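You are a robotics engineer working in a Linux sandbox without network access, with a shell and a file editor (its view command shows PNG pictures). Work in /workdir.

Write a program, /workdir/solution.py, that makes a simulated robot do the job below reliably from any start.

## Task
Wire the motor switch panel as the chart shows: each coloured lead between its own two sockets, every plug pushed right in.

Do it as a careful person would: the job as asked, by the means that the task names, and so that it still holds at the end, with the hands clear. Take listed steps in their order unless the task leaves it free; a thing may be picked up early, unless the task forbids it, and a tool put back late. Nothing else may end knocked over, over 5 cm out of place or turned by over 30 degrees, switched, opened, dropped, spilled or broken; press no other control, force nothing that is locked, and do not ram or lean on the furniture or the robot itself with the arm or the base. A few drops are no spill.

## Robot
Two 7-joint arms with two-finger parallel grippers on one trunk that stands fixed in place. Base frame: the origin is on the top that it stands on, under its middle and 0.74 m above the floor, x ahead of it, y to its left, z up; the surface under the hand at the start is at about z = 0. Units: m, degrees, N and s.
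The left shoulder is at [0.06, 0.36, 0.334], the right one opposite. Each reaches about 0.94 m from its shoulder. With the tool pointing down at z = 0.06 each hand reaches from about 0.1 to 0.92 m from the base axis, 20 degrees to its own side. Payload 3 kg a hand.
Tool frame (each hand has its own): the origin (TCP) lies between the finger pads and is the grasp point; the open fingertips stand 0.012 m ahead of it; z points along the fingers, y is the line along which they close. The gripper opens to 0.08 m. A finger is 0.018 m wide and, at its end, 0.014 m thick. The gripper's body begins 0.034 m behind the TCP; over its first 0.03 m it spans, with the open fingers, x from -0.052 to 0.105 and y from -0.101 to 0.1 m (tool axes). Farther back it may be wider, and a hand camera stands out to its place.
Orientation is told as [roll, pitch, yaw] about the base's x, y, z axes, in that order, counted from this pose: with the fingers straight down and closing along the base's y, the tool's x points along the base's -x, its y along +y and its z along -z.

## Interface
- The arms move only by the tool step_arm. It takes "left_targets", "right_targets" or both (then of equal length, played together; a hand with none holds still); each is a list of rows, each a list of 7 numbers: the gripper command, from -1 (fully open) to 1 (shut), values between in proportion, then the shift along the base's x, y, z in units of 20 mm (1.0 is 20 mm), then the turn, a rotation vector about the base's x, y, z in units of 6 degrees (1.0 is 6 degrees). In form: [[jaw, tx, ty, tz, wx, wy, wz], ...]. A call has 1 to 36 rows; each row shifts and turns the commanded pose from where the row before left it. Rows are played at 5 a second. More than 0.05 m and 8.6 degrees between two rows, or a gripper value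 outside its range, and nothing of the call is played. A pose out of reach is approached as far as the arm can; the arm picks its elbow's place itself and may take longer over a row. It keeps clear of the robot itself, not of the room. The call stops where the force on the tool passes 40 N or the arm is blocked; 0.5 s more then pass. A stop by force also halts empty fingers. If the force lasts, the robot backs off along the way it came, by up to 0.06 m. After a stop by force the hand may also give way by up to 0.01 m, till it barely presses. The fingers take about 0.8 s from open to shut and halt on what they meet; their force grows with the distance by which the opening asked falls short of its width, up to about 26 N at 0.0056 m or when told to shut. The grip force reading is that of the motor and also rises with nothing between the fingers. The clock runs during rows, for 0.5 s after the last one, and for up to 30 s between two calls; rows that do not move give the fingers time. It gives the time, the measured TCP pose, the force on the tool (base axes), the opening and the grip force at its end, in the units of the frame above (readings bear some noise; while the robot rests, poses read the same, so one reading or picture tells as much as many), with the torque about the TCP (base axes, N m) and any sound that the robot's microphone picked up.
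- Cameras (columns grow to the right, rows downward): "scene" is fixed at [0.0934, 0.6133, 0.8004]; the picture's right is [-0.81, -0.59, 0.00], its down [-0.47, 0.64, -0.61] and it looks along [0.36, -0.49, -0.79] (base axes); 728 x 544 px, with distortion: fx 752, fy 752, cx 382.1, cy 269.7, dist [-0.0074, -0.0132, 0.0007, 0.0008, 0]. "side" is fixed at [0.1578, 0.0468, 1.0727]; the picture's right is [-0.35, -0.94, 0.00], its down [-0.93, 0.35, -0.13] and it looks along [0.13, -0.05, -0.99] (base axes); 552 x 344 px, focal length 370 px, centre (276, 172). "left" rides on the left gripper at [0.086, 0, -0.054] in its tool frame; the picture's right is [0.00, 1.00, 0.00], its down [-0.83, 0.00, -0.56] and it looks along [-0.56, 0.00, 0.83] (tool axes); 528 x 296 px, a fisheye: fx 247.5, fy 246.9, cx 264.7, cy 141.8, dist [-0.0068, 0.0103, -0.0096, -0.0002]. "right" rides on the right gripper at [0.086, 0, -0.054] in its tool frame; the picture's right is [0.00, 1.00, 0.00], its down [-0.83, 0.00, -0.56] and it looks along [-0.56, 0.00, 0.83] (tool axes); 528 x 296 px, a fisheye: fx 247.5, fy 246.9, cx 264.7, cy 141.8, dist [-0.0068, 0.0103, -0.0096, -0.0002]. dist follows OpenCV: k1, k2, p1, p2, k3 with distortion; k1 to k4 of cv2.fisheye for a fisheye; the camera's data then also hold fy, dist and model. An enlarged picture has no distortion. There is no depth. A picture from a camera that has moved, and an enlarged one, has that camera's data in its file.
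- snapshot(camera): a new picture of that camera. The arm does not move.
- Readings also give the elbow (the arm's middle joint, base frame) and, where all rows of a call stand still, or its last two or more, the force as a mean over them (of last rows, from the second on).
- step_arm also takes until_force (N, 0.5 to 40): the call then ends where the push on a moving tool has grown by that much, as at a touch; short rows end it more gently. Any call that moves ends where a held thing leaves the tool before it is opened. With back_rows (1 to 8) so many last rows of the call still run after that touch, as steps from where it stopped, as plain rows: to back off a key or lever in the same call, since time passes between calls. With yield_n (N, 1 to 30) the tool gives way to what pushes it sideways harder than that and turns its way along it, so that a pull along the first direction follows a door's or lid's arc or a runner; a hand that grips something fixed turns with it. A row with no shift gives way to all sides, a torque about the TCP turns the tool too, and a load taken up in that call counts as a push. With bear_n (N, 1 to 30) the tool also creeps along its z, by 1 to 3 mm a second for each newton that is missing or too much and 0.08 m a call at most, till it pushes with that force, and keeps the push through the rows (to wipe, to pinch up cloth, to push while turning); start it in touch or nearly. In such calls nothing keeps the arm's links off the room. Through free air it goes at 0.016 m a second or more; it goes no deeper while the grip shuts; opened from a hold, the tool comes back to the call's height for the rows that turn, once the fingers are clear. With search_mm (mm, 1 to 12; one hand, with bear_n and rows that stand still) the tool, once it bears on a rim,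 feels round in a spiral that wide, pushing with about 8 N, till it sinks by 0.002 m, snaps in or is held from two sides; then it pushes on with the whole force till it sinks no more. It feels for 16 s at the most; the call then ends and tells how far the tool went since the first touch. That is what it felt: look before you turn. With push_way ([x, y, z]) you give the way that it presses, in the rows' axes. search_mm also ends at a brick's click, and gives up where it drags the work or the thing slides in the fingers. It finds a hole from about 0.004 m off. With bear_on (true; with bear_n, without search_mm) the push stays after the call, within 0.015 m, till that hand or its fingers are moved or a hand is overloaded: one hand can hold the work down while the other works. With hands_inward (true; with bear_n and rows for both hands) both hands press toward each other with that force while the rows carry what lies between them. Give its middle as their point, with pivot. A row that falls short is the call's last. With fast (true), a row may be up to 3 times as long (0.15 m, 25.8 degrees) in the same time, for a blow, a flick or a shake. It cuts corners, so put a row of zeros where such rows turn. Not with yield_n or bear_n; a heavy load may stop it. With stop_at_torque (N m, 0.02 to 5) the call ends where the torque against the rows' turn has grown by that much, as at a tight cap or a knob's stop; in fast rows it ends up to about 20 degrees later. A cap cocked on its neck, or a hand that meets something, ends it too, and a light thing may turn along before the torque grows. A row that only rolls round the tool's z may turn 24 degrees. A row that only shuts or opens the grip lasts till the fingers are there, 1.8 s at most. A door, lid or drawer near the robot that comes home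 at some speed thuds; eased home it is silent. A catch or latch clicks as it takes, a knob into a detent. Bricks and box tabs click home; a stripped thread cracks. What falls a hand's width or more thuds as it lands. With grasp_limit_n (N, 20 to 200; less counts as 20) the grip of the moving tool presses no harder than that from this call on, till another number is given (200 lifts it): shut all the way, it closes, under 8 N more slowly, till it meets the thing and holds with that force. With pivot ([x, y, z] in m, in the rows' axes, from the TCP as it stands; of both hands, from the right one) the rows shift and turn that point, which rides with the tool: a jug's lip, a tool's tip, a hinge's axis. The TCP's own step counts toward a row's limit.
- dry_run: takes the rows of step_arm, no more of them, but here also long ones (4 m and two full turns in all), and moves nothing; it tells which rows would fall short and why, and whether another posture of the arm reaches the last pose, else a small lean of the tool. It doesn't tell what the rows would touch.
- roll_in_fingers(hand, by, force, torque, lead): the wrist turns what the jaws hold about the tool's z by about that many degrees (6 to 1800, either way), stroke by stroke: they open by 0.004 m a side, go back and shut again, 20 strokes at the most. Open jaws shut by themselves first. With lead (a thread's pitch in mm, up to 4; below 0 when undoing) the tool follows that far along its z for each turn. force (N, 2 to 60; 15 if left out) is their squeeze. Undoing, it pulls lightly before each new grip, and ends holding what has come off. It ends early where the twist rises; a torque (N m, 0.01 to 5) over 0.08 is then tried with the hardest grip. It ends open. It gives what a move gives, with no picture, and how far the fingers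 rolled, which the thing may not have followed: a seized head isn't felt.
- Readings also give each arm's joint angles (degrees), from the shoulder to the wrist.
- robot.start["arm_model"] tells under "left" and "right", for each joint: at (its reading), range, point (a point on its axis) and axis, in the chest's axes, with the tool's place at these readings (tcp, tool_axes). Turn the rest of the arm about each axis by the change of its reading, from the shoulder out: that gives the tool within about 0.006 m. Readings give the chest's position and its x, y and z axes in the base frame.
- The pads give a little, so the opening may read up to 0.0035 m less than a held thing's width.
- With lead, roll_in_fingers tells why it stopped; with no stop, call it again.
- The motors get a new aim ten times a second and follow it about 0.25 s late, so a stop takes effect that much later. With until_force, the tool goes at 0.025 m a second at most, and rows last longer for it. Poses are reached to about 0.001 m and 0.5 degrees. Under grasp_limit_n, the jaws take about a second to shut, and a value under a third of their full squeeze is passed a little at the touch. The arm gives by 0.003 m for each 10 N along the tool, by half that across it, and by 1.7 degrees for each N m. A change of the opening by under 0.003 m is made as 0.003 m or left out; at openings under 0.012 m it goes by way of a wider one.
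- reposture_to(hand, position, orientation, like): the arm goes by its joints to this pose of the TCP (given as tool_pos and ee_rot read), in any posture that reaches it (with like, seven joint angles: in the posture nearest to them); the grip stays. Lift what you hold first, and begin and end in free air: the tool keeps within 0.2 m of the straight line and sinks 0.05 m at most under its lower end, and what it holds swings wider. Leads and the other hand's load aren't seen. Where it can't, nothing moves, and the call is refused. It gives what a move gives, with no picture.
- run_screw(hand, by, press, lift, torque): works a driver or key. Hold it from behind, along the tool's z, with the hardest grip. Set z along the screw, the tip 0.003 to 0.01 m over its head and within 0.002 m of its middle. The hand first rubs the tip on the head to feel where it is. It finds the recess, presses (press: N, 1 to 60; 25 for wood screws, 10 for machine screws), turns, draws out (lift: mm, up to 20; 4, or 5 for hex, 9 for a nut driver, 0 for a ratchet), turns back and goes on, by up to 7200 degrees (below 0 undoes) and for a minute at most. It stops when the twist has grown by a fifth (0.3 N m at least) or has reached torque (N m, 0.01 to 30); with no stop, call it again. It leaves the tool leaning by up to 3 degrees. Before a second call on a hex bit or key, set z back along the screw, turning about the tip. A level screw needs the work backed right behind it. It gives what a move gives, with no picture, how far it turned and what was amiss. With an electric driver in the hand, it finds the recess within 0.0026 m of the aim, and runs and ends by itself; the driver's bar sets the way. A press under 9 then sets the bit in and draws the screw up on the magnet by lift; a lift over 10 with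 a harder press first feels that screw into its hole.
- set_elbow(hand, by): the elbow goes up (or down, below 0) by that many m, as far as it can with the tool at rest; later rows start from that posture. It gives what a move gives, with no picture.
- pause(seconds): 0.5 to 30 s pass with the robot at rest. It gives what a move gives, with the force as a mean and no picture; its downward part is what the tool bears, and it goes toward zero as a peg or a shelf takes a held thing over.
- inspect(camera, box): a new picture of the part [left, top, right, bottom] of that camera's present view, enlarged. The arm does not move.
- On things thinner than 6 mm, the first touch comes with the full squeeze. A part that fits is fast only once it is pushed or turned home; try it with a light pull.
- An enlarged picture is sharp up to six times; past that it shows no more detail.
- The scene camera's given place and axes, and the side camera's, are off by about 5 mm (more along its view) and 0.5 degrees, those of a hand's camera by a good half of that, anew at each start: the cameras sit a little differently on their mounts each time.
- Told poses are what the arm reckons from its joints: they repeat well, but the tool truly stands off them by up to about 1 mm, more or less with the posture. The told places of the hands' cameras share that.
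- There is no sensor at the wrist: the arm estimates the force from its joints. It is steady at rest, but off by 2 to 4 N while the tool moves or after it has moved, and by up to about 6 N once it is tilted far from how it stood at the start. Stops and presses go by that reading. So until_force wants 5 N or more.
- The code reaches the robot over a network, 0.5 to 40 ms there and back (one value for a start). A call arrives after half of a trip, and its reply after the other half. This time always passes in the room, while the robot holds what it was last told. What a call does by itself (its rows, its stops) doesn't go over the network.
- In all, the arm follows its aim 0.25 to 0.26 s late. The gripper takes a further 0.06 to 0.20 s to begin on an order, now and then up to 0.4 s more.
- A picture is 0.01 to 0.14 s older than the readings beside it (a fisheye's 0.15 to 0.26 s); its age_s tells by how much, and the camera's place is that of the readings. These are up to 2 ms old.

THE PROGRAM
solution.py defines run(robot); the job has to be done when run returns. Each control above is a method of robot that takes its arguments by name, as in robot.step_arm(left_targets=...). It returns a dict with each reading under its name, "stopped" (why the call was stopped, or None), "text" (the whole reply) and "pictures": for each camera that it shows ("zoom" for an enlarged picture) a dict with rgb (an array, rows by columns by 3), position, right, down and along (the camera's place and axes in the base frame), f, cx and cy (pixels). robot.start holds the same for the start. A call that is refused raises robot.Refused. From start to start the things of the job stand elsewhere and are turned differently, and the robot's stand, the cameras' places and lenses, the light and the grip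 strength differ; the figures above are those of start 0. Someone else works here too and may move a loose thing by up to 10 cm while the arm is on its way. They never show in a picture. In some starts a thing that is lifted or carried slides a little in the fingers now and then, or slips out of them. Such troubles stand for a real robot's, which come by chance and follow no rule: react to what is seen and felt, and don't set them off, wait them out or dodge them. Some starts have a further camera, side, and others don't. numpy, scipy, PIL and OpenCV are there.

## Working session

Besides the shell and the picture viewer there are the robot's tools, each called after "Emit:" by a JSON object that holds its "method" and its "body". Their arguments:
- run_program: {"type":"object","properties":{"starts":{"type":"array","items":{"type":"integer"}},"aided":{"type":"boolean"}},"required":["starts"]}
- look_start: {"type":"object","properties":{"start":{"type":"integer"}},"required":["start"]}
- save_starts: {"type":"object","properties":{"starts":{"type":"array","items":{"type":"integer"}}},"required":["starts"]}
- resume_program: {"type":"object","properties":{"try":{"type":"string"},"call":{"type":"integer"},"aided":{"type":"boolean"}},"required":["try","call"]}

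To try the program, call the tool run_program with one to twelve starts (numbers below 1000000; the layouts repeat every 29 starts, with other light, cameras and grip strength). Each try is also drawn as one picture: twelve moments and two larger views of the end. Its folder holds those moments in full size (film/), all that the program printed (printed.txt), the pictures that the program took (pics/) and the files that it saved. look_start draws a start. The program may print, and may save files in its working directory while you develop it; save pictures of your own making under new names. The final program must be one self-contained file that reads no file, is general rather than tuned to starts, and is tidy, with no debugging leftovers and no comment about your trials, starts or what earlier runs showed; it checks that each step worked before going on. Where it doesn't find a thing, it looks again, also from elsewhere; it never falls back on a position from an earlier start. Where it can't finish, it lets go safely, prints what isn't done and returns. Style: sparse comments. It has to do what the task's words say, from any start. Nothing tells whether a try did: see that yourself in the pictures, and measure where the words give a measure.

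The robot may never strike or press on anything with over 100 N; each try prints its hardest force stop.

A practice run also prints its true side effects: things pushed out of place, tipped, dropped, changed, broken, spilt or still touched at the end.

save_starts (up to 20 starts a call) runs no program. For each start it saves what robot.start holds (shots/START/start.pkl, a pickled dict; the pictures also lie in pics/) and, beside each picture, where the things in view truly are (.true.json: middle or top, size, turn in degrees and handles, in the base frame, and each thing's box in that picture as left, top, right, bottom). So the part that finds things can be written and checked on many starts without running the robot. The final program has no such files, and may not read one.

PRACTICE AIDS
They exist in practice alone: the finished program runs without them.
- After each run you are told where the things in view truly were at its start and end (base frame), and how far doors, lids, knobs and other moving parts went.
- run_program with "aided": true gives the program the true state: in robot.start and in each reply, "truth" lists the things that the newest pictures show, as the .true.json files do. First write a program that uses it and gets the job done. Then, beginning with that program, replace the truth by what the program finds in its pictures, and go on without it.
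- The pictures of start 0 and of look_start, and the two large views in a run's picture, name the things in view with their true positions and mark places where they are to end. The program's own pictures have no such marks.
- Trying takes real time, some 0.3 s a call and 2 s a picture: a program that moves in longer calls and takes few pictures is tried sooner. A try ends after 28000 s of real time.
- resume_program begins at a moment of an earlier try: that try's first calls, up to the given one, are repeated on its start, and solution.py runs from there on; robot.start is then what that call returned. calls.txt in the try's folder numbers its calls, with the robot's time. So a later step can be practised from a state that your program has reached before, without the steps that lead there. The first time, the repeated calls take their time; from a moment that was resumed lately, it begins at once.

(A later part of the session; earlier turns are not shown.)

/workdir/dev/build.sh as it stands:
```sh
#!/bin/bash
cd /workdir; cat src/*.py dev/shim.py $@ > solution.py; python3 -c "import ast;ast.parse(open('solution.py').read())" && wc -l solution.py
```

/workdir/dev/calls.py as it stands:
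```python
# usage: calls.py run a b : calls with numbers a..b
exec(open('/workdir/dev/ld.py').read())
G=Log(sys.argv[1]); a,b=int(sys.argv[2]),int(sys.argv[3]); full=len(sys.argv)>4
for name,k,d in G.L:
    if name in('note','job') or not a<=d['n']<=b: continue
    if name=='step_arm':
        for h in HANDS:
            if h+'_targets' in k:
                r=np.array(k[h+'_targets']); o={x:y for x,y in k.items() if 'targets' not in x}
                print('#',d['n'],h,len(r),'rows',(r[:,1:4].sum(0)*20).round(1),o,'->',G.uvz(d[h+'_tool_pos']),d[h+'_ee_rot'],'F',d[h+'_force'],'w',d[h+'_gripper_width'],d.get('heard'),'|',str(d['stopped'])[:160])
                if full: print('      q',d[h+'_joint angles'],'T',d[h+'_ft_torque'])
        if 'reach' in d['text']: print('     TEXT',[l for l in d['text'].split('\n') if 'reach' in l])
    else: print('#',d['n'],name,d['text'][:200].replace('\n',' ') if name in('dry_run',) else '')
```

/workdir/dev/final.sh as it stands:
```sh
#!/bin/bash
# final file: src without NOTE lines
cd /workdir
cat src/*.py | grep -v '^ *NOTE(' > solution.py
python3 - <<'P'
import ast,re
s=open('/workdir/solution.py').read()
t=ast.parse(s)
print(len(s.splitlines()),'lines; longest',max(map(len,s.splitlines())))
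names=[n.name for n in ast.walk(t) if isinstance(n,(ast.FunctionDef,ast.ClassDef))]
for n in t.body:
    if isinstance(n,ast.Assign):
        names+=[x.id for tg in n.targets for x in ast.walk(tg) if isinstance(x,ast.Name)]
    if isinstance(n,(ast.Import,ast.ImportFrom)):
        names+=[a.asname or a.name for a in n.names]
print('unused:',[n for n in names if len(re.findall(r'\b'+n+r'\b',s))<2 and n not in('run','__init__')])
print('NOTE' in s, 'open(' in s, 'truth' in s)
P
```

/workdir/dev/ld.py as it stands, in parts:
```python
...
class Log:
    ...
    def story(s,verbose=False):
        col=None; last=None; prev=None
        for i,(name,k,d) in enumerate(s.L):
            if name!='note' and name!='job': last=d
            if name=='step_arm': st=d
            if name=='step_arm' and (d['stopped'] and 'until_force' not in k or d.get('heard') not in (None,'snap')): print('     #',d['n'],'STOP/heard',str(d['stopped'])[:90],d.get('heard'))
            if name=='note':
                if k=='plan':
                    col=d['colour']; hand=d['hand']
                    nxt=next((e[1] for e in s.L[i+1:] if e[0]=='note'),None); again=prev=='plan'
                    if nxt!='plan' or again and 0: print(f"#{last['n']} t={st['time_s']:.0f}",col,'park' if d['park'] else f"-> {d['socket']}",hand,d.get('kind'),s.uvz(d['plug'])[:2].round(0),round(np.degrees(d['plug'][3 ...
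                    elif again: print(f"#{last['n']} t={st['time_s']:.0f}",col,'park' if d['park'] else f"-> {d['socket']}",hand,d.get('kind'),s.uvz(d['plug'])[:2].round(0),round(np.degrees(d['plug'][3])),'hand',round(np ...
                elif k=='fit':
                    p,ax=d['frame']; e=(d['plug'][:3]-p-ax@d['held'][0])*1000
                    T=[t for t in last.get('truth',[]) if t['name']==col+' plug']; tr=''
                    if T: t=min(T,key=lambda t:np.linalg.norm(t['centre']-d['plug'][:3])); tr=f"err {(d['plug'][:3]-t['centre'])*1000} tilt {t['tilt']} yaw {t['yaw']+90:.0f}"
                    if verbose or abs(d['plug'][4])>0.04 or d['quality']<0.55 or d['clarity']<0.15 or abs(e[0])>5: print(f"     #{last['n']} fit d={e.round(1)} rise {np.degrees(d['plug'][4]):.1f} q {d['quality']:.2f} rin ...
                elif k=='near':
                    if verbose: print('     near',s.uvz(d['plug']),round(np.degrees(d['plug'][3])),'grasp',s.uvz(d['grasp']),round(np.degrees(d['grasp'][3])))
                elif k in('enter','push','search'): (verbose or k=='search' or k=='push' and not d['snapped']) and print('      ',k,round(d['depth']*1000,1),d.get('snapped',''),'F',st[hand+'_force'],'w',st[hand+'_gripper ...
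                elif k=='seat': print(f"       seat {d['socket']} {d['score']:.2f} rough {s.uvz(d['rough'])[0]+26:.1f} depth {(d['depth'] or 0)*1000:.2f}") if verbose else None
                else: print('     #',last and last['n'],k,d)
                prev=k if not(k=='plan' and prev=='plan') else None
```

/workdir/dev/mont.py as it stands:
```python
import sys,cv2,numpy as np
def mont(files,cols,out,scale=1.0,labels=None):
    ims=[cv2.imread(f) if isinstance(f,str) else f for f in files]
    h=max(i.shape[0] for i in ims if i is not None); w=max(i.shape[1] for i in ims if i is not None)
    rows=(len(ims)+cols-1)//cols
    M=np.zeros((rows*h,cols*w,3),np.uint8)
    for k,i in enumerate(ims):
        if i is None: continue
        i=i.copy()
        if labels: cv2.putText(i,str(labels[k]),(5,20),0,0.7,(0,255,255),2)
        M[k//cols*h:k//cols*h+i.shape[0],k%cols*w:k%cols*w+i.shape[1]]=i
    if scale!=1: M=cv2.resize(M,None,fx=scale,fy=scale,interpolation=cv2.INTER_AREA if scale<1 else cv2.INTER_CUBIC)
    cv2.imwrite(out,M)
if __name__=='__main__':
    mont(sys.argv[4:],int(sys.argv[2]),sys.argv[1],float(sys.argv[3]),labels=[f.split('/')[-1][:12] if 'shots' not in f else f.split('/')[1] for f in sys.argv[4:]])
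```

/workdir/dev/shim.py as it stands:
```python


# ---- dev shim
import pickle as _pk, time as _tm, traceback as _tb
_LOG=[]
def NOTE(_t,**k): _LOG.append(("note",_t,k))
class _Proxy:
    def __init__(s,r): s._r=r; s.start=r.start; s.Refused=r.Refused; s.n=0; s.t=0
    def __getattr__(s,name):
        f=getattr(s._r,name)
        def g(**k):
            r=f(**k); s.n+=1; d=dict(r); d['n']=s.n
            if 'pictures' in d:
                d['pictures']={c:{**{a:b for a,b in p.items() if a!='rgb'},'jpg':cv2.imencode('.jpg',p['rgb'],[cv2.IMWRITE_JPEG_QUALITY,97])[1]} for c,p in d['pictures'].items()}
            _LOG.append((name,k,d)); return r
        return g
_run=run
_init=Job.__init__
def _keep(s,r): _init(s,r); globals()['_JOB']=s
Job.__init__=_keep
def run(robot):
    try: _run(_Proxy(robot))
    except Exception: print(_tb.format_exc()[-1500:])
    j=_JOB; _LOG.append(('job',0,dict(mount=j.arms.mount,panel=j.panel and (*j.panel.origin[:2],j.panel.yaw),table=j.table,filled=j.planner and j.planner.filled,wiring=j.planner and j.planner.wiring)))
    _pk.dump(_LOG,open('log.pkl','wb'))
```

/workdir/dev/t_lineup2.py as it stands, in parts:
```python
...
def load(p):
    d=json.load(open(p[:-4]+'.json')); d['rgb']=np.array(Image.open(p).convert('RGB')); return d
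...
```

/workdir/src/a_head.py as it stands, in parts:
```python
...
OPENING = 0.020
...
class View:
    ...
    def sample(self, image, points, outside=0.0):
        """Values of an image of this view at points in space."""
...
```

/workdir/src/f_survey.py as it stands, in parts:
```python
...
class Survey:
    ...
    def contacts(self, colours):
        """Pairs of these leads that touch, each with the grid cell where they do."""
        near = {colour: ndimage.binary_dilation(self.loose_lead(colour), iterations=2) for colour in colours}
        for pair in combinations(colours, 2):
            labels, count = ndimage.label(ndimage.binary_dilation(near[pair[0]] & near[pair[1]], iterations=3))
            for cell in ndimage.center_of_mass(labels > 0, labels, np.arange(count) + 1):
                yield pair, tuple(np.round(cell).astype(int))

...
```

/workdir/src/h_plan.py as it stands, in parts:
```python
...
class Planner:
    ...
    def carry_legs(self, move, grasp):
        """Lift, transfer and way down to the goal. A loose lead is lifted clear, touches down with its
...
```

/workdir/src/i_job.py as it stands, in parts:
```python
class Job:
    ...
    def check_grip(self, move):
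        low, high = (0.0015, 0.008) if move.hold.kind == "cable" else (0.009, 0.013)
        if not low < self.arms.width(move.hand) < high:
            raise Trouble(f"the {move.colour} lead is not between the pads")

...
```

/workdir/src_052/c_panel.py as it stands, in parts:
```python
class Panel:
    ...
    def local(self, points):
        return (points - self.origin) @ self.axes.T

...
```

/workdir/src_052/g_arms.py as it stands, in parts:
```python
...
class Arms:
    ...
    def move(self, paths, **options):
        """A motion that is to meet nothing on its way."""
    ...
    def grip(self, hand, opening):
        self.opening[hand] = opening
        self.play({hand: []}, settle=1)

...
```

View /workdir/tmp/a.png

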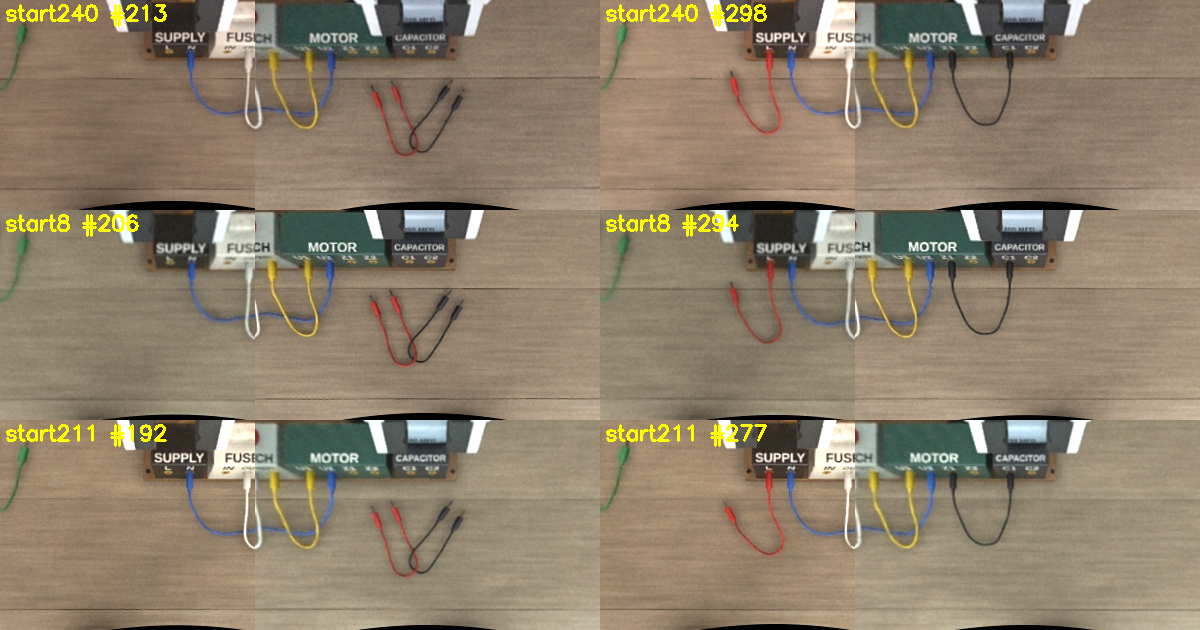

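```bash
cd /workdir && python3 dev/calls.py 059_start7 164 172 | cut -c1-260; python3 - <<'E'
exec(open('/workdir/dev/ld.py').read())
G=Log('059_start7')
print([(d['socket'],round((d['depth'] or 0)*1000,1)) for n,k,d in G.L if n=='note' and k=='seat'])
E
sed -i "s/elif k=='seat':/elif k=='cover': pass\n                elif k=='seat':/" dev/ld.py
```

```text
# 164 left 2 rows [ 9.   0.4 -1. ] {} -> [-38.8  55.5  58.5] [0.1, -12.0, 0.1] F [-0.3, 1.0, -1.5] w 0.0099 None | None
# 165 left 1 rows [-0.   1.9 -0.1] {} -> [-38.6  56.8  58.3] [0.1, -12.0, 0.1] F [-0.1, 1.2, -2.0] w 0.0099 None | None
# 166 left 5 rows [15.   0.1  0. ] {'until_force': 13} -> [-33.   57.3  57.9] [0.1, -12.0, 0.1] F [1.0, 1.2, -1.2] w 0.0099 None | stopped in row 4 (left hand): the force on the tool changed by as much as was asked; the commanded pose now lies on the row's lin
# 167 left 5 rows [0. 0. 0.] {'bear_n': 14, 'search_mm': 5, 'push_way': [0.9999916738959135, 0.004080703229716755, 0.0]} -> [-23.1  57.2  58.8] [0.2, -10.3, 0.4] F [-1.6, 1.9, -1.5] w 0.0099 None | stopped in row 5 (left hand): it sank and bears again, or is h
# 168 left 5 rows [15.1  0.1  0. ] {'until_force': 33} -> [-18.5  57.3  59.5] [0.6, -9.6, -0.1] F [-2.4, 0.8, -0.7] w 0.0099 snap | stopped in row 5 (left hand): the force on the tool changed by as much as was asked; the commanded pose now lies on the row's li
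# 169 left 4 rows [8.6 0.  0. ] {'until_force': 25} -> [-18.4  57.5  59.7] [0.2, -9.2, -0.2] F [-1.9, 0.6, -0.1] w 0.0099 None | stopped in row 4 (left hand): the force on the tool changed by as much as was asked; the commanded pose now lies on the row's line,
# 170 left 1 rows [-0.5 -0.   0. ] {} -> [-18.4  57.5  59.7] [0.2, -9.2, -0.2] F [-1.5, 0.2, -0.3] w 0.0099 None | None
# 171 left 1 rows [0. 0. 0.] {} -> [-18.4  57.4  59.7] [0.2, -9.2, -0.2] F [-0.8, 0.3, -0.4] w 0.0199 None | None
# 172 left 2 rows [ 0.  0. 35.] {} -> [-19.1  57.6  94.3] [0.0, -9.3, -0.3] F [0.9, 0.5, -1.3] w 0.0199 None | None
[(0, np.float64(18.5)), (2, np.float64(18.0)), (1, np.float64(18.4)), (3, np.float64(17.5)), (4, np.float64(17.2)), (5, np.float64(17.1)), (7, np.float64(17.9)), (6, np.float64(18.0)), (8, np.float64(17.9)), (10, np.float64(17.9)), (9, np.float64(18.0)), (11, np.float64(17.8))]
```

```bash
cd /workdir && sed -i 's/near = {colour: ndimage.binary_dilation(self.loose_lead(colour), iterations=2)/near = {colour: ndimage.binary_dilation(self.loose_lead(colour), iterations=3)/; s/near\[pair\[1\]\], iterations=3))/near[pair[1]], iterations=2))/' src/f_survey.py && sed -n '/def contacts/,/yield/p' src/f_survey.py; ls -d runs/0{2[2-9],3?,4[0-7],5[23]}_* | wc -l; cat runs/0{2[2-9],3?,4[0-7],5[23]}_*/printed.txt | grep Trying | sed -E 's/(red|blue|white|yellow|black|green)/X/; s/row [0-9]+ \((left|right) hand\)/row/; s/[0-9]+ N/N/' | cut -c1-130 | sort | uniq -c | sort -rn | head -14; grep -l "left the tool\|has left\|no longer in" runs/*/printed.txt
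```

```text
    def contacts(self, colours):
        """Pairs of these leads that touch, each with the grid cell where they do."""
        near = {colour: ndimage.binary_dilation(self.loose_lead(colour), iterations=3) for colour in colours}
        for pair in combinations(colours, 2):
            labels, count = ndimage.label(ndimage.binary_dilation(near[pair[0]] & near[pair[1]], iterations=2))
            for cell in ndimage.center_of_mass(labels > 0, labels, np.arange(count) + 1):
                yield pair, tuple(np.round(cell).astype(int))
158
     55 Trying again: the fingers met something beside the X lead
     26 Trying again: the X lead is no longer where it was
     22 Trying again: the X lead is not between the pads
     14 Trying again: a motion was stopped: out of reach
      7 Trying again: there is no room for the hand at the X lead
      4 Trying again: the X plug did not go home
      3 Trying again: a motion was stopped: stopped in row: the force on the tool passed its limit at N (the readings are from after the s
      1 Trying again: the X plug cannot be lined up with its socket
      1 Trying again: no lead is in sight and in reach
      1 Trying again: a motion was stopped: stopped in row: the arm was blocked; the commanded pose is now the measuX one
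```

```bash
cd /workdir && python3 - <<'E'
import glob,pickle
for f in sorted(glob.glob('runs/*/log.pkl')):
    r=f.split('/')[1]
    if int(r[:3])<22 or r[:3] in('048','049','050','051','055','056'): continue
    if 'between' not in open(f.replace('log.pkl','printed.txt')).read(): continue
    L=pickle.load(open(f,'rb'))
    for n,k,d in L:
        if n=='step_arm': st=d
        if n=='note' and k=='plan': h=d['hand']
        if n=='note' and k=='trouble' and 'between' in d['text']: print(r,st['n'],'z',st[h+'_tool_pos'][2],'w',st[h+'_gripper_width'])
E
cat > dev/h_drop.py <<'E'


import random as _rd
_hoist=Job.hoist; _cnt=Counter()
def _h(s,move,lift,transfer):
    _cnt['n']+=1
    if 'rng' not in globals():
        globals()['rng']=_rd.Random(int(abs(s.panel.origin[1])*1e7)); globals()['_when']=rng.sample(range(1,8),2)
    if _cnt['n'] in _when:
        path=lift+transfer+s.planner.carry_legs(move,s.arms.aim[move.hand])[2][:2]
        k=rng.randrange(2,len(path)); t=rng.random()
        s.arms.move({move.hand:path[:k]+[path[k-1]+t*(path[k]-path[k-1])]},step=0.04)
        s.arms.grip(move.hand,OPENING); s.arms.grip(move.hand,0.0)
        print('(dropped',move.colour,'at',(s.panel.local(s.arms.aim[move.hand][:3])*1000).round(),')')
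        s.check_grip(move)
    _hoist(s,move,lift,transfer)
Job.hoist=_h
E
bash dev/build.sh dev/h_drop.py
```

```text
022_start25 303 z 0.0453 w 0.0
022_start26 236 z 0.0163 w 0.0048
022_start26 318 z 0.0169 w 0.0024
023_start31 374 z 0.0388 w 0.015
023_start31 456 z 0.0212 w 0.0
023_start31 958 z 0.0473 w 0.0
023_start31 999 z 0.0132 w 0.0
023_start31 1030 z 0.0132 w 0.0
023_start31 1042 z 0.0125 w 0.0
023_start31 1054 z 0.012 w 0.0
023_start31 1080 z 0.0127 w 0.0
023_start31 1092 z 0.0146 w 0.0
027_start21 142 z 0.0526 w 0.0
033_start53 139 z 0.0125 w 0.0343
033_start54 156 z 0.0206 w 0.0025
033_start66 247 z 0.0583 w 0.0
039_start53 183 z 0.0134 w 0.0166
054_start240 234 z 0.0152 w 0.021
054_start240 258 z 0.014 w 0.0056
058_start240 39 z 0.0149 w 0.021
058_start240 56 z 0.015 w 0.0032
1524 solution.py
```

Emit:
{"method": "run_program", "body": {"starts": [0,3,9,12,17,22]}}

```text
start 0: the program ran to its end; ended at 553 s after 376 calls; force stops 0; side effects: none; picture: runs/060_start0/film.png
truly, at the start (base frame, m): yellow link lead middle [0.267, 0.234, 0.003]; yellow plug middle [0.35, 0.254, 0.006], turned -92.0 degrees; yellow plug middle [0.348, 0.208, 0.006], turned -92.0 degrees; green link lead middle [0.247, 0.145, 0.003]; green plug middle [0.332, 0.151, 0.006], turned -102.0 degrees; green plug middle [0.323, 0.106, 0.006], turned -101.0 degrees; blue link lead middle [0.26, -0.023, 0.003]; blue plug middle [0.379, 0.068, 0.006], turned -99.0 degrees; blue plug middle [0.345, -0.145, 0.006], turned -99.0 degrees; red link lead middle [0.246, -0.251, 0.003]; red plug middle [0.32, -0.208, 0.006], turned -75.0 degrees; red plug middle [0.332, -0.252, 0.006], turned -75.0 degrees; black link lead middle [0.299, -0.327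, 0.003]; black plug middle [0.385, -0.325, 0.006], turned -103.0 degrees; black plug middle [0.374, -0.369, 0.006], turned -103.0 degrees; white link lead middle [0.304, 0.38, 0.003]
truly, at the end (base frame, m): yellow link lead middle [0.34, -0.058, 0.037]; yellow plug middle [0.42, -0.086, 0.05], turned 90.0 degrees; yellow plug middle [0.42, -0.022, 0.05], turned 90.0 degrees; green link lead middle [0.353, -0.249, 0.035]; green plug middle [0.42, -0.302, 0.05], turned -91.0 degrees; green plug middle [0.42, -0.2, 0.05], turned -90.0 degrees; blue link lead middle [0.34, 0.029, 0.03]; blue plug middle [0.42, 0.182, 0.05], turned -90.0 degrees; blue plug middle [0.42, -0.124, 0.05], turned -90.0 degrees; red link lead middle [0.353, 0.167, 0.039]; red plug middle [0.42, 0.118, 0.05], turned -91.0 degrees; red plug middle [0.42, 0.22, 0.05], turned -90.0 degrees; black link lead middle [0.342, -0.212, 0.035]; black plug middle [0.42, -0.162, 0.05], turned -90.0 degrees; black plug middle [0.42, -0.264, 0.05], turned -90.0 degrees; white link lead middle [0.34, 0.048, 0.036]
(dropped yellow at [ -6. -20. 335.] )
Trying again: the yellow lead is not between the pads
(dropped yellow at [  59. -616.  311.] )
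Trying again: the yellow lead is not between the pads
All six leads are wired and every plug is right in.

start 3: the program ran to its end; ended at 606 s after 417 calls; force stops 0; side effects: none; picture: runs/060_start3/film.png
truly, at the start (base frame, m): yellow link lead middle [0.265, 0.147, 0.003]; yellow plug middle [0.345, 0.177, 0.006], turned -85.0 degrees; yellow plug middle [0.349, 0.131, 0.006], turned -85.0 degrees; green link lead middle [0.296, 0.052, 0.003]; green plug middle [0.372, 0.09, 0.006], turned -77.0 degrees; green plug middle [0.382, 0.045, 0.006], turned -77.0 degrees; blue link lead middle [0.231, -0.109, 0.003]; blue plug middle [0.301, 0.022, 0.006], turned -75.0 degrees; blue plug middle [0.358, -0.186, 0.006], turned -75.0 degrees; red link lead middle [0.24, -0.268, 0.003]; red plug middle [0.317, -0.232, 0.006], turned -81.0 degrees; red plug middle [0.325, -0.278, 0.006], turned -81.0 degrees; black link lead middle [0.281, -0.338, 0.003]; black plug middle [0.365, -0.319, 0.006], turned -93.0 degrees; black plug middle [0.363, -0.365, 0.006], turned -93.0 degrees; white link lead middle [0.327, 0.324, 0.003]
truly, at the end (base frame, m): yellow link lead middle [0.343, -0.104, 0.041]; yellow plug middle [0.42, -0.072, 0.05], turned 91.0 degrees; yellow plug middle [0.42, -0.136, 0.05], turned 91.0 degrees; green link lead middle [0.352, -0.299, 0.034]; green plug middle [0.42, -0.352, 0.05], turned -90.0 degrees; green plug middle [0.42, -0.25, 0.05], turned -89.0 degrees; blue link lead middle [0.342, -0.021, 0.027]; blue plug middle [0.42, 0.132, 0.05], turned -90.0 degrees; blue plug middle [0.42, -0.174, 0.05], turned -90.0 degrees; red link lead middle [0.353, 0.117, 0.037]; red plug middle [0.42, 0.068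, 0.05], turned -90.0 degrees; red plug middle [0.42, 0.17, 0.05], turned -90.0 degrees; black link lead middle [0.342, -0.264, 0.038]; black plug middle [0.42, -0.314, 0.05], turned 90.0 degrees; black plug middle [0.42, -0.212, 0.05], turned 90.0 degrees; white link lead middle [0.34, -0.002, 0.035]
(dropped yellow at [  61. -595.  330.] )
Trying again: the yellow lead is not between the pads
(dropped black at [  78. -497.  178.] )
Trying again: the black lead is not between the pads
Trying again: the yellow lead is not between the pads
Trying again: the fingers met something beside the yellow lead
All six leads are wired and every plug is right in.

start 9: the program ran to its end; ended at 530 s after 371 calls; force stops 0; side effects: none; picture: runs/060_start9/film.png
truly, at the start (base frame, m): yellow link lead middle [0.231, 0.2, 0.003]; yellow plug middle [0.314, 0.223, 0.006], turned -90.0 degrees; yellow plug middle [0.314, 0.177, 0.006], turned -90.0 degrees; green link lead middle [0.243, 0.123, 0.003]; green plug middle [0.327, 0.142, 0.006], turned -93.0 degrees; green plug middle [0.325, 0.096, 0.006], turned -93.0 degrees; blue link lead middle [0.215, -0.07, 0.003]; blue plug middle [0.295, 0.056, 0.006], turned -79.0 degrees; blue plug middle [0.336, -0.155, 0.006], turned -79.0 degrees; red link lead middle [0.258, -0.238, 0.003]; red plug middle [0.334, -0.199, 0.006], turned -78.0 degrees; red plug middle [0.343, -0.244, 0.006], turned -78.0 degrees; black link lead middle [0.249, -0.331, 0.003]; black plug middle [0.325, -0.292, 0.006], turned -78.0 degrees; black plug middle [0.335, -0.337, 0.006], turned -78.0 degrees; white link lead middle [0.353, 0.327, 0.003]
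truly, at the end (base frame, m): yellow link lead middle [0.341, -0.055, 0.032]; yellow plug middle [0.42, -0.022, 0.05], turned -90.0 degrees; yellow plug middle [0.42, -0.086, 0.05], turned -90.0 degrees; green link lead middle [0.352, -0.249, 0.036]; green plug middle [0.42, -0.302, 0.05], turned -91.0 degrees; green plug middle [0.42, -0.2, 0.05], turned -90.0 degrees; blue link lead middle [0.346, 0.031, 0.022]; blue plug middle [0.42, 0.182, 0.05], turned -90.0 degrees; blue plug middle [0.42, -0.124, 0.05], turned -90.0 degrees; red link lead middle [0.353, 0.168, 0.037]; red plug middle [0.42, 0.118, 0.05], turned -91.0 degrees; red plug middle [0.42, 0.22, 0.05], turned -90.0 degrees; black link lead middle [0.342, -0.212, 0.036]; black plug middle [0.42, -0.162, 0.05], turned -90.0 degrees; black plug middle [0.42, -0.264, 0.05], turned -90.0 degrees; white link lead middle [0.342, 0.047, 0.031]
(dropped yellow at [-121.  216.  210.] )
Trying again: the yellow lead is not between the pads
(dropped white at [ 82. 475. 335.] )
Trying again: the white lead is not between the pads
All six leads are wired and every plug is right in.

start 12: the program ran to its end; ended at 559 s after 381 calls; force stops 1, the hardest at 40 N; side effects: none; picture: runs/060_start12/film.png
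truly, at the start (base frame, m): yellow link lead middle [0.244, 0.133, 0.003]; yellow plug middle [0.313, 0.183, 0.006], turned -70.0 degrees; yellow plug middle [0.33, 0.14, 0.006], turned -70.0 degrees; green link lead middle [0.23, 0.074, 0.003]; green plug middle [0.312, 0.099, 0.006], turned -88.0 degrees; green plug middle [0.313, 0.053, 0.006], turned -89.0 degrees; blue link lead middle [0.218, -0.12, 0.003]; blue plug middle [0.305, 0.0, 0.006], turned -82.0 degrees; blue plug middle [0.334, -0.213, 0.006], turned -82.0 degrees; red link lead middle [0.237, -0.283, 0.003]; red plug middle [0.32, -0.262, 0.006], turned -92.0 degrees; red plug middle [0.318, -0.308, 0.006], turned -91.0 degrees; black link lead middle [0.268, -0.399, 0.003]; black plug middle [0.348, -0.37, 0.006], turned -86.0 degrees; black plug middle [0.352, -0.416, 0.006], turned -85.0 degrees; white link lead middle [0.275, 0.29, 0.003]
truly, at the end (base frame, m): yellow link lead middle [0.34, -0.106, 0.041]; yellow plug middle [0.42, -0.136, 0.05], turned 90.0 degrees; yellow plug middle [0.42, -0.072, 0.05], turned 90.0 degrees; green link lead middle [0.353, -0.299, 0.033]; green plug middle [0.42, -0.352, 0.05], turned -90.0 degrees; green plug middle [0.42, -0.25, 0.05], turned -89.0 degrees; blue link lead middle [0.341, -0.021, 0.029]; blue plug middle [0.42, 0.132, 0.05], turned -90.0 degrees; blue plug middle [0.42, -0.174, 0.05], turned -90.0 degrees; red link lead middle [0.353, 0.118, 0.037]; red plug middle [0.42, 0.068, 0.05], turned -90.0 degrees; red plug middle [0.42, 0.17, 0.05], turned -90.0 degrees; black link lead middle [0.342, -0.262, 0.035]; black plug middle [0.42, -0.212, 0.05], turned -90.0 degrees; black plug middle [0.42, -0.314, 0.05], turned -90.0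 degrees; white link lead middle [0.34, -0.002, 0.035]
(dropped yellow at [ -30. -525.  335.] )
Trying again: the yellow lead is not between the pads
(dropped yellow at [-28.  44. 335.] )
Trying again: the yellow lead is not between the pads
All six leads are wired and every plug is right in.

start 17: the program ran to its end; ended at 619 s after 431 calls; force stops 0; side effects: none; picture: runs/060_start17/film.png
truly, at the start (base frame, m): yellow link lead middle [0.282, 0.225, 0.003]; yellow plug middle [0.368, 0.227, 0.006], turned -104.0 degrees; yellow plug middle [0.357, 0.182, 0.006], turned -104.0 degrees; green link lead middle [0.224, 0.117, 0.003]; green plug middle [0.305, 0.145, 0.006], turned -86.0 degrees; green plug middle [0.308, 0.099, 0.006], turned -86.0 degrees; blue link lead middle [0.235, -0.052, 0.003]; blue plug middle [0.327, 0.065, 0.006], turned -85.0 degrees; blue plug middle [0.347, -0.149, 0.006], turned -85.0 degrees; red link lead middle [0.209, -0.225, 0.003]; red plug middle [0.292, -0.203, 0.006], turned -91.0 degrees; red plug middle [0.291, -0.249, 0.006], turned -91.0 degrees; black link lead middle [0.225, -0.326, 0.003]; black plug middle [0.301, -0.288, 0.006], turned -79.0 degrees; black plug middle [0.31, -0.333, 0.006], turned -79.0 degrees; white link lead middle [0.409, 0.305, 0.003]
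truly, at the end (base frame, m): yellow link lead middle [0.34, -0.055, 0.034]; yellow plug middle [0.42, -0.022, 0.05], turned -90.0 degrees; yellow plug middle [0.42, -0.086, 0.05], turned -90.0 degrees; green link lead middle [0.351, -0.251, 0.037]; green plug middle [0.42, -0.302, 0.05], turned -91.0 degrees; green plug middle [0.42, -0.2, 0.05], turned -89.0 degrees; blue link lead middle [0.341, 0.03, 0.029]; blue plug middle [0.42, 0.182, 0.05], turned -90.0 degrees; blue plug middle [0.42, -0.124, 0.05], turned -90.0 degrees; red link lead middle [0.353, 0.167, 0.038]; red plug middle [0.42, 0.118, 0.05], turned -90.0 degrees; red plug middle [0.42, 0.22, 0.05], turned -90.0 degrees; black link lead middle [0.345, -0.211, 0.029]; black plug middle [0.42, -0.162, 0.05], turned -90.0 degrees; black plug middle [0.42, -0.264, 0.05], turned -89.0 degrees; white link lead middle [0.342, 0.047, 0.031]
(dropped yellow at [ -41. -341.  335.] )
Trying again: the yellow lead is not between the pads
(dropped green at [ -49. -209.  335.] )
Trying again: the green lead is not between the pads
Trying again: the green lead is not between the pads
All six leads are wired and every plug is right in.

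start 22: the program ran to its end; ended at 495 s after 412 calls; force stops 0; side effects: rail green a on the floor; rail green b on the floor; picture: runs/060_start22/film.png
truly, at the start (base frame, m): yellow link lead middle [0.25, 0.217, 0.003]; yellow plug middle [0.333, 0.237, 0.006], turned -92.0 degrees; yellow plug middle [0.332, 0.191, 0.006], turned -92.0 degrees; green link lead middle [0.266, 0.119, 0.003]; green plug middle [0.347, 0.147, 0.006], turned -86.0 degrees; green plug middle [0.35, 0.102, 0.006], turned -86.0 degrees; blue link lead middle [0.243, -0.021, 0.003]; blue plug middle [0.365, 0.064, 0.006], turned -101.0 degrees; blue plug middle [0.322, -0.147, 0.006], turned -101.0 degrees; red link lead middle [0.306, -0.224, 0.003]; red plug middle [0.388, -0.202, 0.006], turned -91.0 degrees; red plug middle [0.388, -0.248, 0.006], turned -91.0 degrees; black link lead middle [0.228, -0.316, 0.003]; black plug middle [0.305, -0.278, 0.006], turned -79.0 degrees; black plug middle [0.313, -0.324, 0.006], turned -79.0 degrees; white link lead middle [0.251, 0.3, 0.003]
truly, at the end (base frame, m): yellow link lead middle [0.34, -0.054, 0.034]; yellow plug middle [0.42, -0.022, 0.05], turned -90.0 degrees; yellow plug middle [0.42, -0.086, 0.05], turned -90.0 degrees; green link lead middle [0.298, 0.79, -0.736]; green plug middle [0.245, 0.702, -0.733], turned 135.0 degrees; green plug middle [0.206, 0.827, -0.734], turned 90.0 degrees; blue link lead middle [0.341, 0.03, 0.029]; blue plug middle [0.42, 0.182, 0.05], turned -90.0 degrees; blue plug middle [0.42, -0.124, 0.05], turned -90.0 degrees; red link lead middle [0.353, 0.167, 0.037]; red plug middle [0.42, 0.118, 0.05], turned -90.0 degrees; red plug middle [0.42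, 0.22, 0.05], turned -90.0 degrees; black link lead middle [0.342, -0.212, 0.036]; black plug middle [0.42, -0.162, 0.05], turned -90.0 degrees; black plug middle [0.42, -0.264, 0.05], turned -90.0 degrees; white link lead middle [0.34, 0.047, 0.036]
(dropped green at [123. 595. 332.] )
Trying again: the green lead is not between the pads
(dropped green at [ 82. 605. 335.] )
Trying again: the green lead is not between the pads
Trying again: no lead is in sight and in reach
Trying again: no lead is in sight and in reach
Trying again: no lead is in sight and in reach
Trying again: no lead is in sight and in reach
Trying again: no lead is in sight and in reach
Trying again: no lead is in sight and in reach
Trying again: no lead is in sight and in reach
Trying again: no lead is in sight and in reach
Trying again: no lead is in sight and in reach
Trying again: no lead is in sight and in reach
Trying again: no lead is in sight and in reach
Giving up: too many attempts failed
Not done: the green lead is not wired
```

```bash
cd /workdir; bash dev/final.sh; diff tmp/final_052.py solution.py; python3 -m pyflakes solution.py 2>&1 | head; awk 'length>120' solution.py | wc -l; grep -n "NOTE\|pickle\|open(" solution.py
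```

```text
1473 lines; longest 120
unused: []
False False False
109a110,115
> def box_round(view, point):
>     """The part of a picture that is enlarged to look at a point."""
>     corner = np.clip(view.project(point) - [48, 30], 0, np.array(view.rgb.shape[1::-1]) - [96, 72])
>     return np.r_[corner, corner + [96, 72]].astype(int).tolist()
> 
> 
462c468
<         self.panel, self.views, self.maps = panel, views, []
---
>         self.panel, self.views, self.maps, self.tables = panel, views, [], []
469,470c475,476
<             table = np.median(view.sample(view.rgb, spots[seen & (spots[..., 0] > 0.16)]), 0)
<             self.maps.append(colour_maps(view, table, ignore))
---
>             self.tables.append(np.median(view.sample(view.rgb, spots[seen & (spots[..., 0] > 0.16)]), 0))
>             self.maps.append(colour_maps(view, self.tables[-1], ignore))
479c485
<         self.found, self.parking = {}, {}
---
>         self.found, self.parking, self.crossings = {}, {}, {}
554,561c560,586
<     def cover(self, upper, lower):
<         """How clearly one lead lies across another: it interrupts the other's colour."""
<         below, spanned = self.ink[lower], 0.0
<         for angle in np.linspace(0, np.pi, 8, endpoint=False):
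<             shift = 3 * unit(angle)[:2]
<             ends = [cv2.warpAffine(below, np.c_[np.eye(2), side * shift], below.shape[::-1]) for side in (-1, 1)]
<             spanned = np.maximum(spanned, np.minimum(*ends))
<         return float((np.maximum(spanned - below - 0.2, 0) * self.ink[upper] * self.loose_lead(upper)).sum())
---
>     def contacts(self, colours):
>         """Pairs of these leads that touch, each with the grid cell where they do."""
>         near = {colour: ndimage.binary_dilation(self.loose_lead(colour), iterations=3) for colour in colours}
>         for pair in combinations(colours, 2):
>             labels, count = ndimage.label(ndimage.binary_dilation(near[pair[0]] & near[pair[1]], iterations=2))
>             for cell in ndimage.center_of_mass(labels > 0, labels, np.arange(count) + 1):
>                 yield pair, tuple(np.round(cell).astype(int))
> 
>     def judge_contact(self, pair, cell, zoom):
>         """Notes from an enlarged picture where one of the leads passes over the other and interrupts its colour."""
>         maps = colour_maps(zoom, self.tables[self.source[cell]], np.zeros(zoom.rgb.shape[:2], bool))
>         patch = self.panel.place(self.grid[cell] + lattice(*[np.arange(-0.018, 0.018, 0.001)] * 2, [0.0]))
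>         shifts = np.array([reach * unit(angle) for reach in (0.005, 0.009) for angle in np.arange(0, np.pi, 0.2)])
>         for upper, lower in (pair, pair[::-1]):
>             spanned = np.minimum(zoom.sample(maps[lower], patch + shifts), zoom.sample(maps[lower], patch - shifts))
>             over = (spanned.max(-1, keepdims=True) > 0.6) & (zoom.sample(maps[upper], patch) > 0.6)
>             if over.sum() > 7:
>                 self.crossings.setdefault((upper, lower), []).append(patch[over].mean(0))
> 
>     def lies_on(self, upper, lower):
>         return (upper, lower) in self.crossings and (lower, upper) not in self.crossings
> 
>     def is_pinned(self, colour, plug):
>         """Whether this plug is the one next to where its lead passes under another."""
>         spots = [spot for upper in COLOURS for spot in self.crossings.get((upper, colour), [])]
>         gaps = [sum(np.linalg.norm(end[:3] - spot) for spot in spots) for end in (plug, *self.plugs(colour)[:2])]
>         return gaps[0] < max(gaps)
797c822
<         self.tries = Counter()
---
>         self.tries, self.fumbles = Counter(), Counter()
804a830,832
>     def loose_leads(self):
>         return [colour for colour in COLOURS if len(self.free_sockets(colour)) == 2]
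> 
828,829c856,857
<         loose = [c for c in COLOURS if c != colour and len(self.free_sockets(c)) == 2 and self.tries[c, "park"] < 4]
<         return [c for c in loose if (survey.loose_lead(c) & zone).sum() > 12 or survey.cover(c, colour) > 1.0]
---
>         loose = [c for c in self.loose_leads() if c != colour and self.tries[c, "park"] < 4]
>         return [c for c in loose if (survey.loose_lead(c) & zone).sum() > 12 or survey.lies_on(c, colour)]
841c869
<         order = sorted(blockers, key=lambda b: sum(survey.cover(c, b) for c in blockers if c != b))
---
>         order = sorted(blockers, key=lambda b: sum(survey.lies_on(c, b) for c in blockers))
936a965,966
>             cost += 5 * self.fumbles[colour, hold.kind]
>             cost += 12 * (hold.kind == "plug" and survey.is_pinned(colour, hold.pose))
1110a1141,1143
>         if attempt:
>             for hand in HANDS:
>                 self.check_empty(hand)
1111a1145,1147
>         for pair, cell in survey.contacts(self.planner.loose_leads()):
>             view, spot = survey.views[survey.source[cell]], self.panel.place(survey.grid[cell])
>             survey.judge_contact(pair, cell, self.arms.view(HANDS[survey.source[cell]], box_round(view, spot)))
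1128,1129c1164
<                     corner = np.clip(view.project(plug[:3]) - [48, 30], 0, np.array(view.rgb.shape[1::-1]) - [96, 72])
<                     zoom = arms.view(hand, np.r_[corner, corner + [96, 72]].astype(int).tolist())
---
>                     zoom = arms.view(hand, box_round(view, plug[:3]))
1276c1311
<         self.arms.grip(hand, max(self.arms.opening[hand], OPENING))
---
>         self.arms.grip(hand, max(OPENING, self.arms.width(hand) + 0.009))
1300a1336
>         planner.fumbles[move.colour, move.hold.kind] += 1
1302a1339
>         planner.fumbles.clear()
1355a1393,1406
> 
>     def check_empty(self, hand):
>         """Shuts the hand in free air. A lead that has caught in it is shed just over the table beside the panel."""
>         arms = self.arms
>         arms.grip(hand, 0.0)
>         if arms.width(hand) > 0.0015:
>             self.carrying = hand
>             self.rise_to({hand: eased(hand, self.panel.pose(-0.06, SIDES[hand] * 0.42, 0.3))})
>             if self.set_down(hand):
>                 self.carrying = None
>                 arms.grip(hand, 0.07)
>                 arms.play({hand: [eased(hand, arms.shifted(hand, 0.12 * UP))]}, step=0.025)
>             raise Trouble(f"a lead had caught in the {hand} hand")
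>         arms.grip(hand, OPENING)
python3.13: No module named pyflakes
0
```

```bash
cd /workdir && cp solution.py tmp/final_061.py && cp -r src src_061; python3 - <<'E'
import glob,pickle,collections,random
c=collections.Counter()
for f in sorted(glob.glob('runs/0[56]*/log.pkl')):
    if int(f[5:8])<57: continue
    for n,k,d in pickle.load(open(f,'rb')):
        if n=='step_arm':
            for h in('left','right'):
                r=k.get(h+'_targets')
                if r and len(r)==1 and r[0][0]==1 and d[h+'_tool_pos'][2]>0.25: c[d[h+'_gripper_width']]+=1
print(c)
random.seed(5); L=list(range(29)); random.shuffle(L)
print([29*random.randrange(20,34000)+l for l in L])
E
```

```text
Counter({0.0: 74, 0.0313: 1})
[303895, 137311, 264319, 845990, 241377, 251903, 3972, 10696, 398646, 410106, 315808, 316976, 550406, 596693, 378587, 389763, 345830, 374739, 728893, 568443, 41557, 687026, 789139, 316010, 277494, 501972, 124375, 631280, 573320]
```

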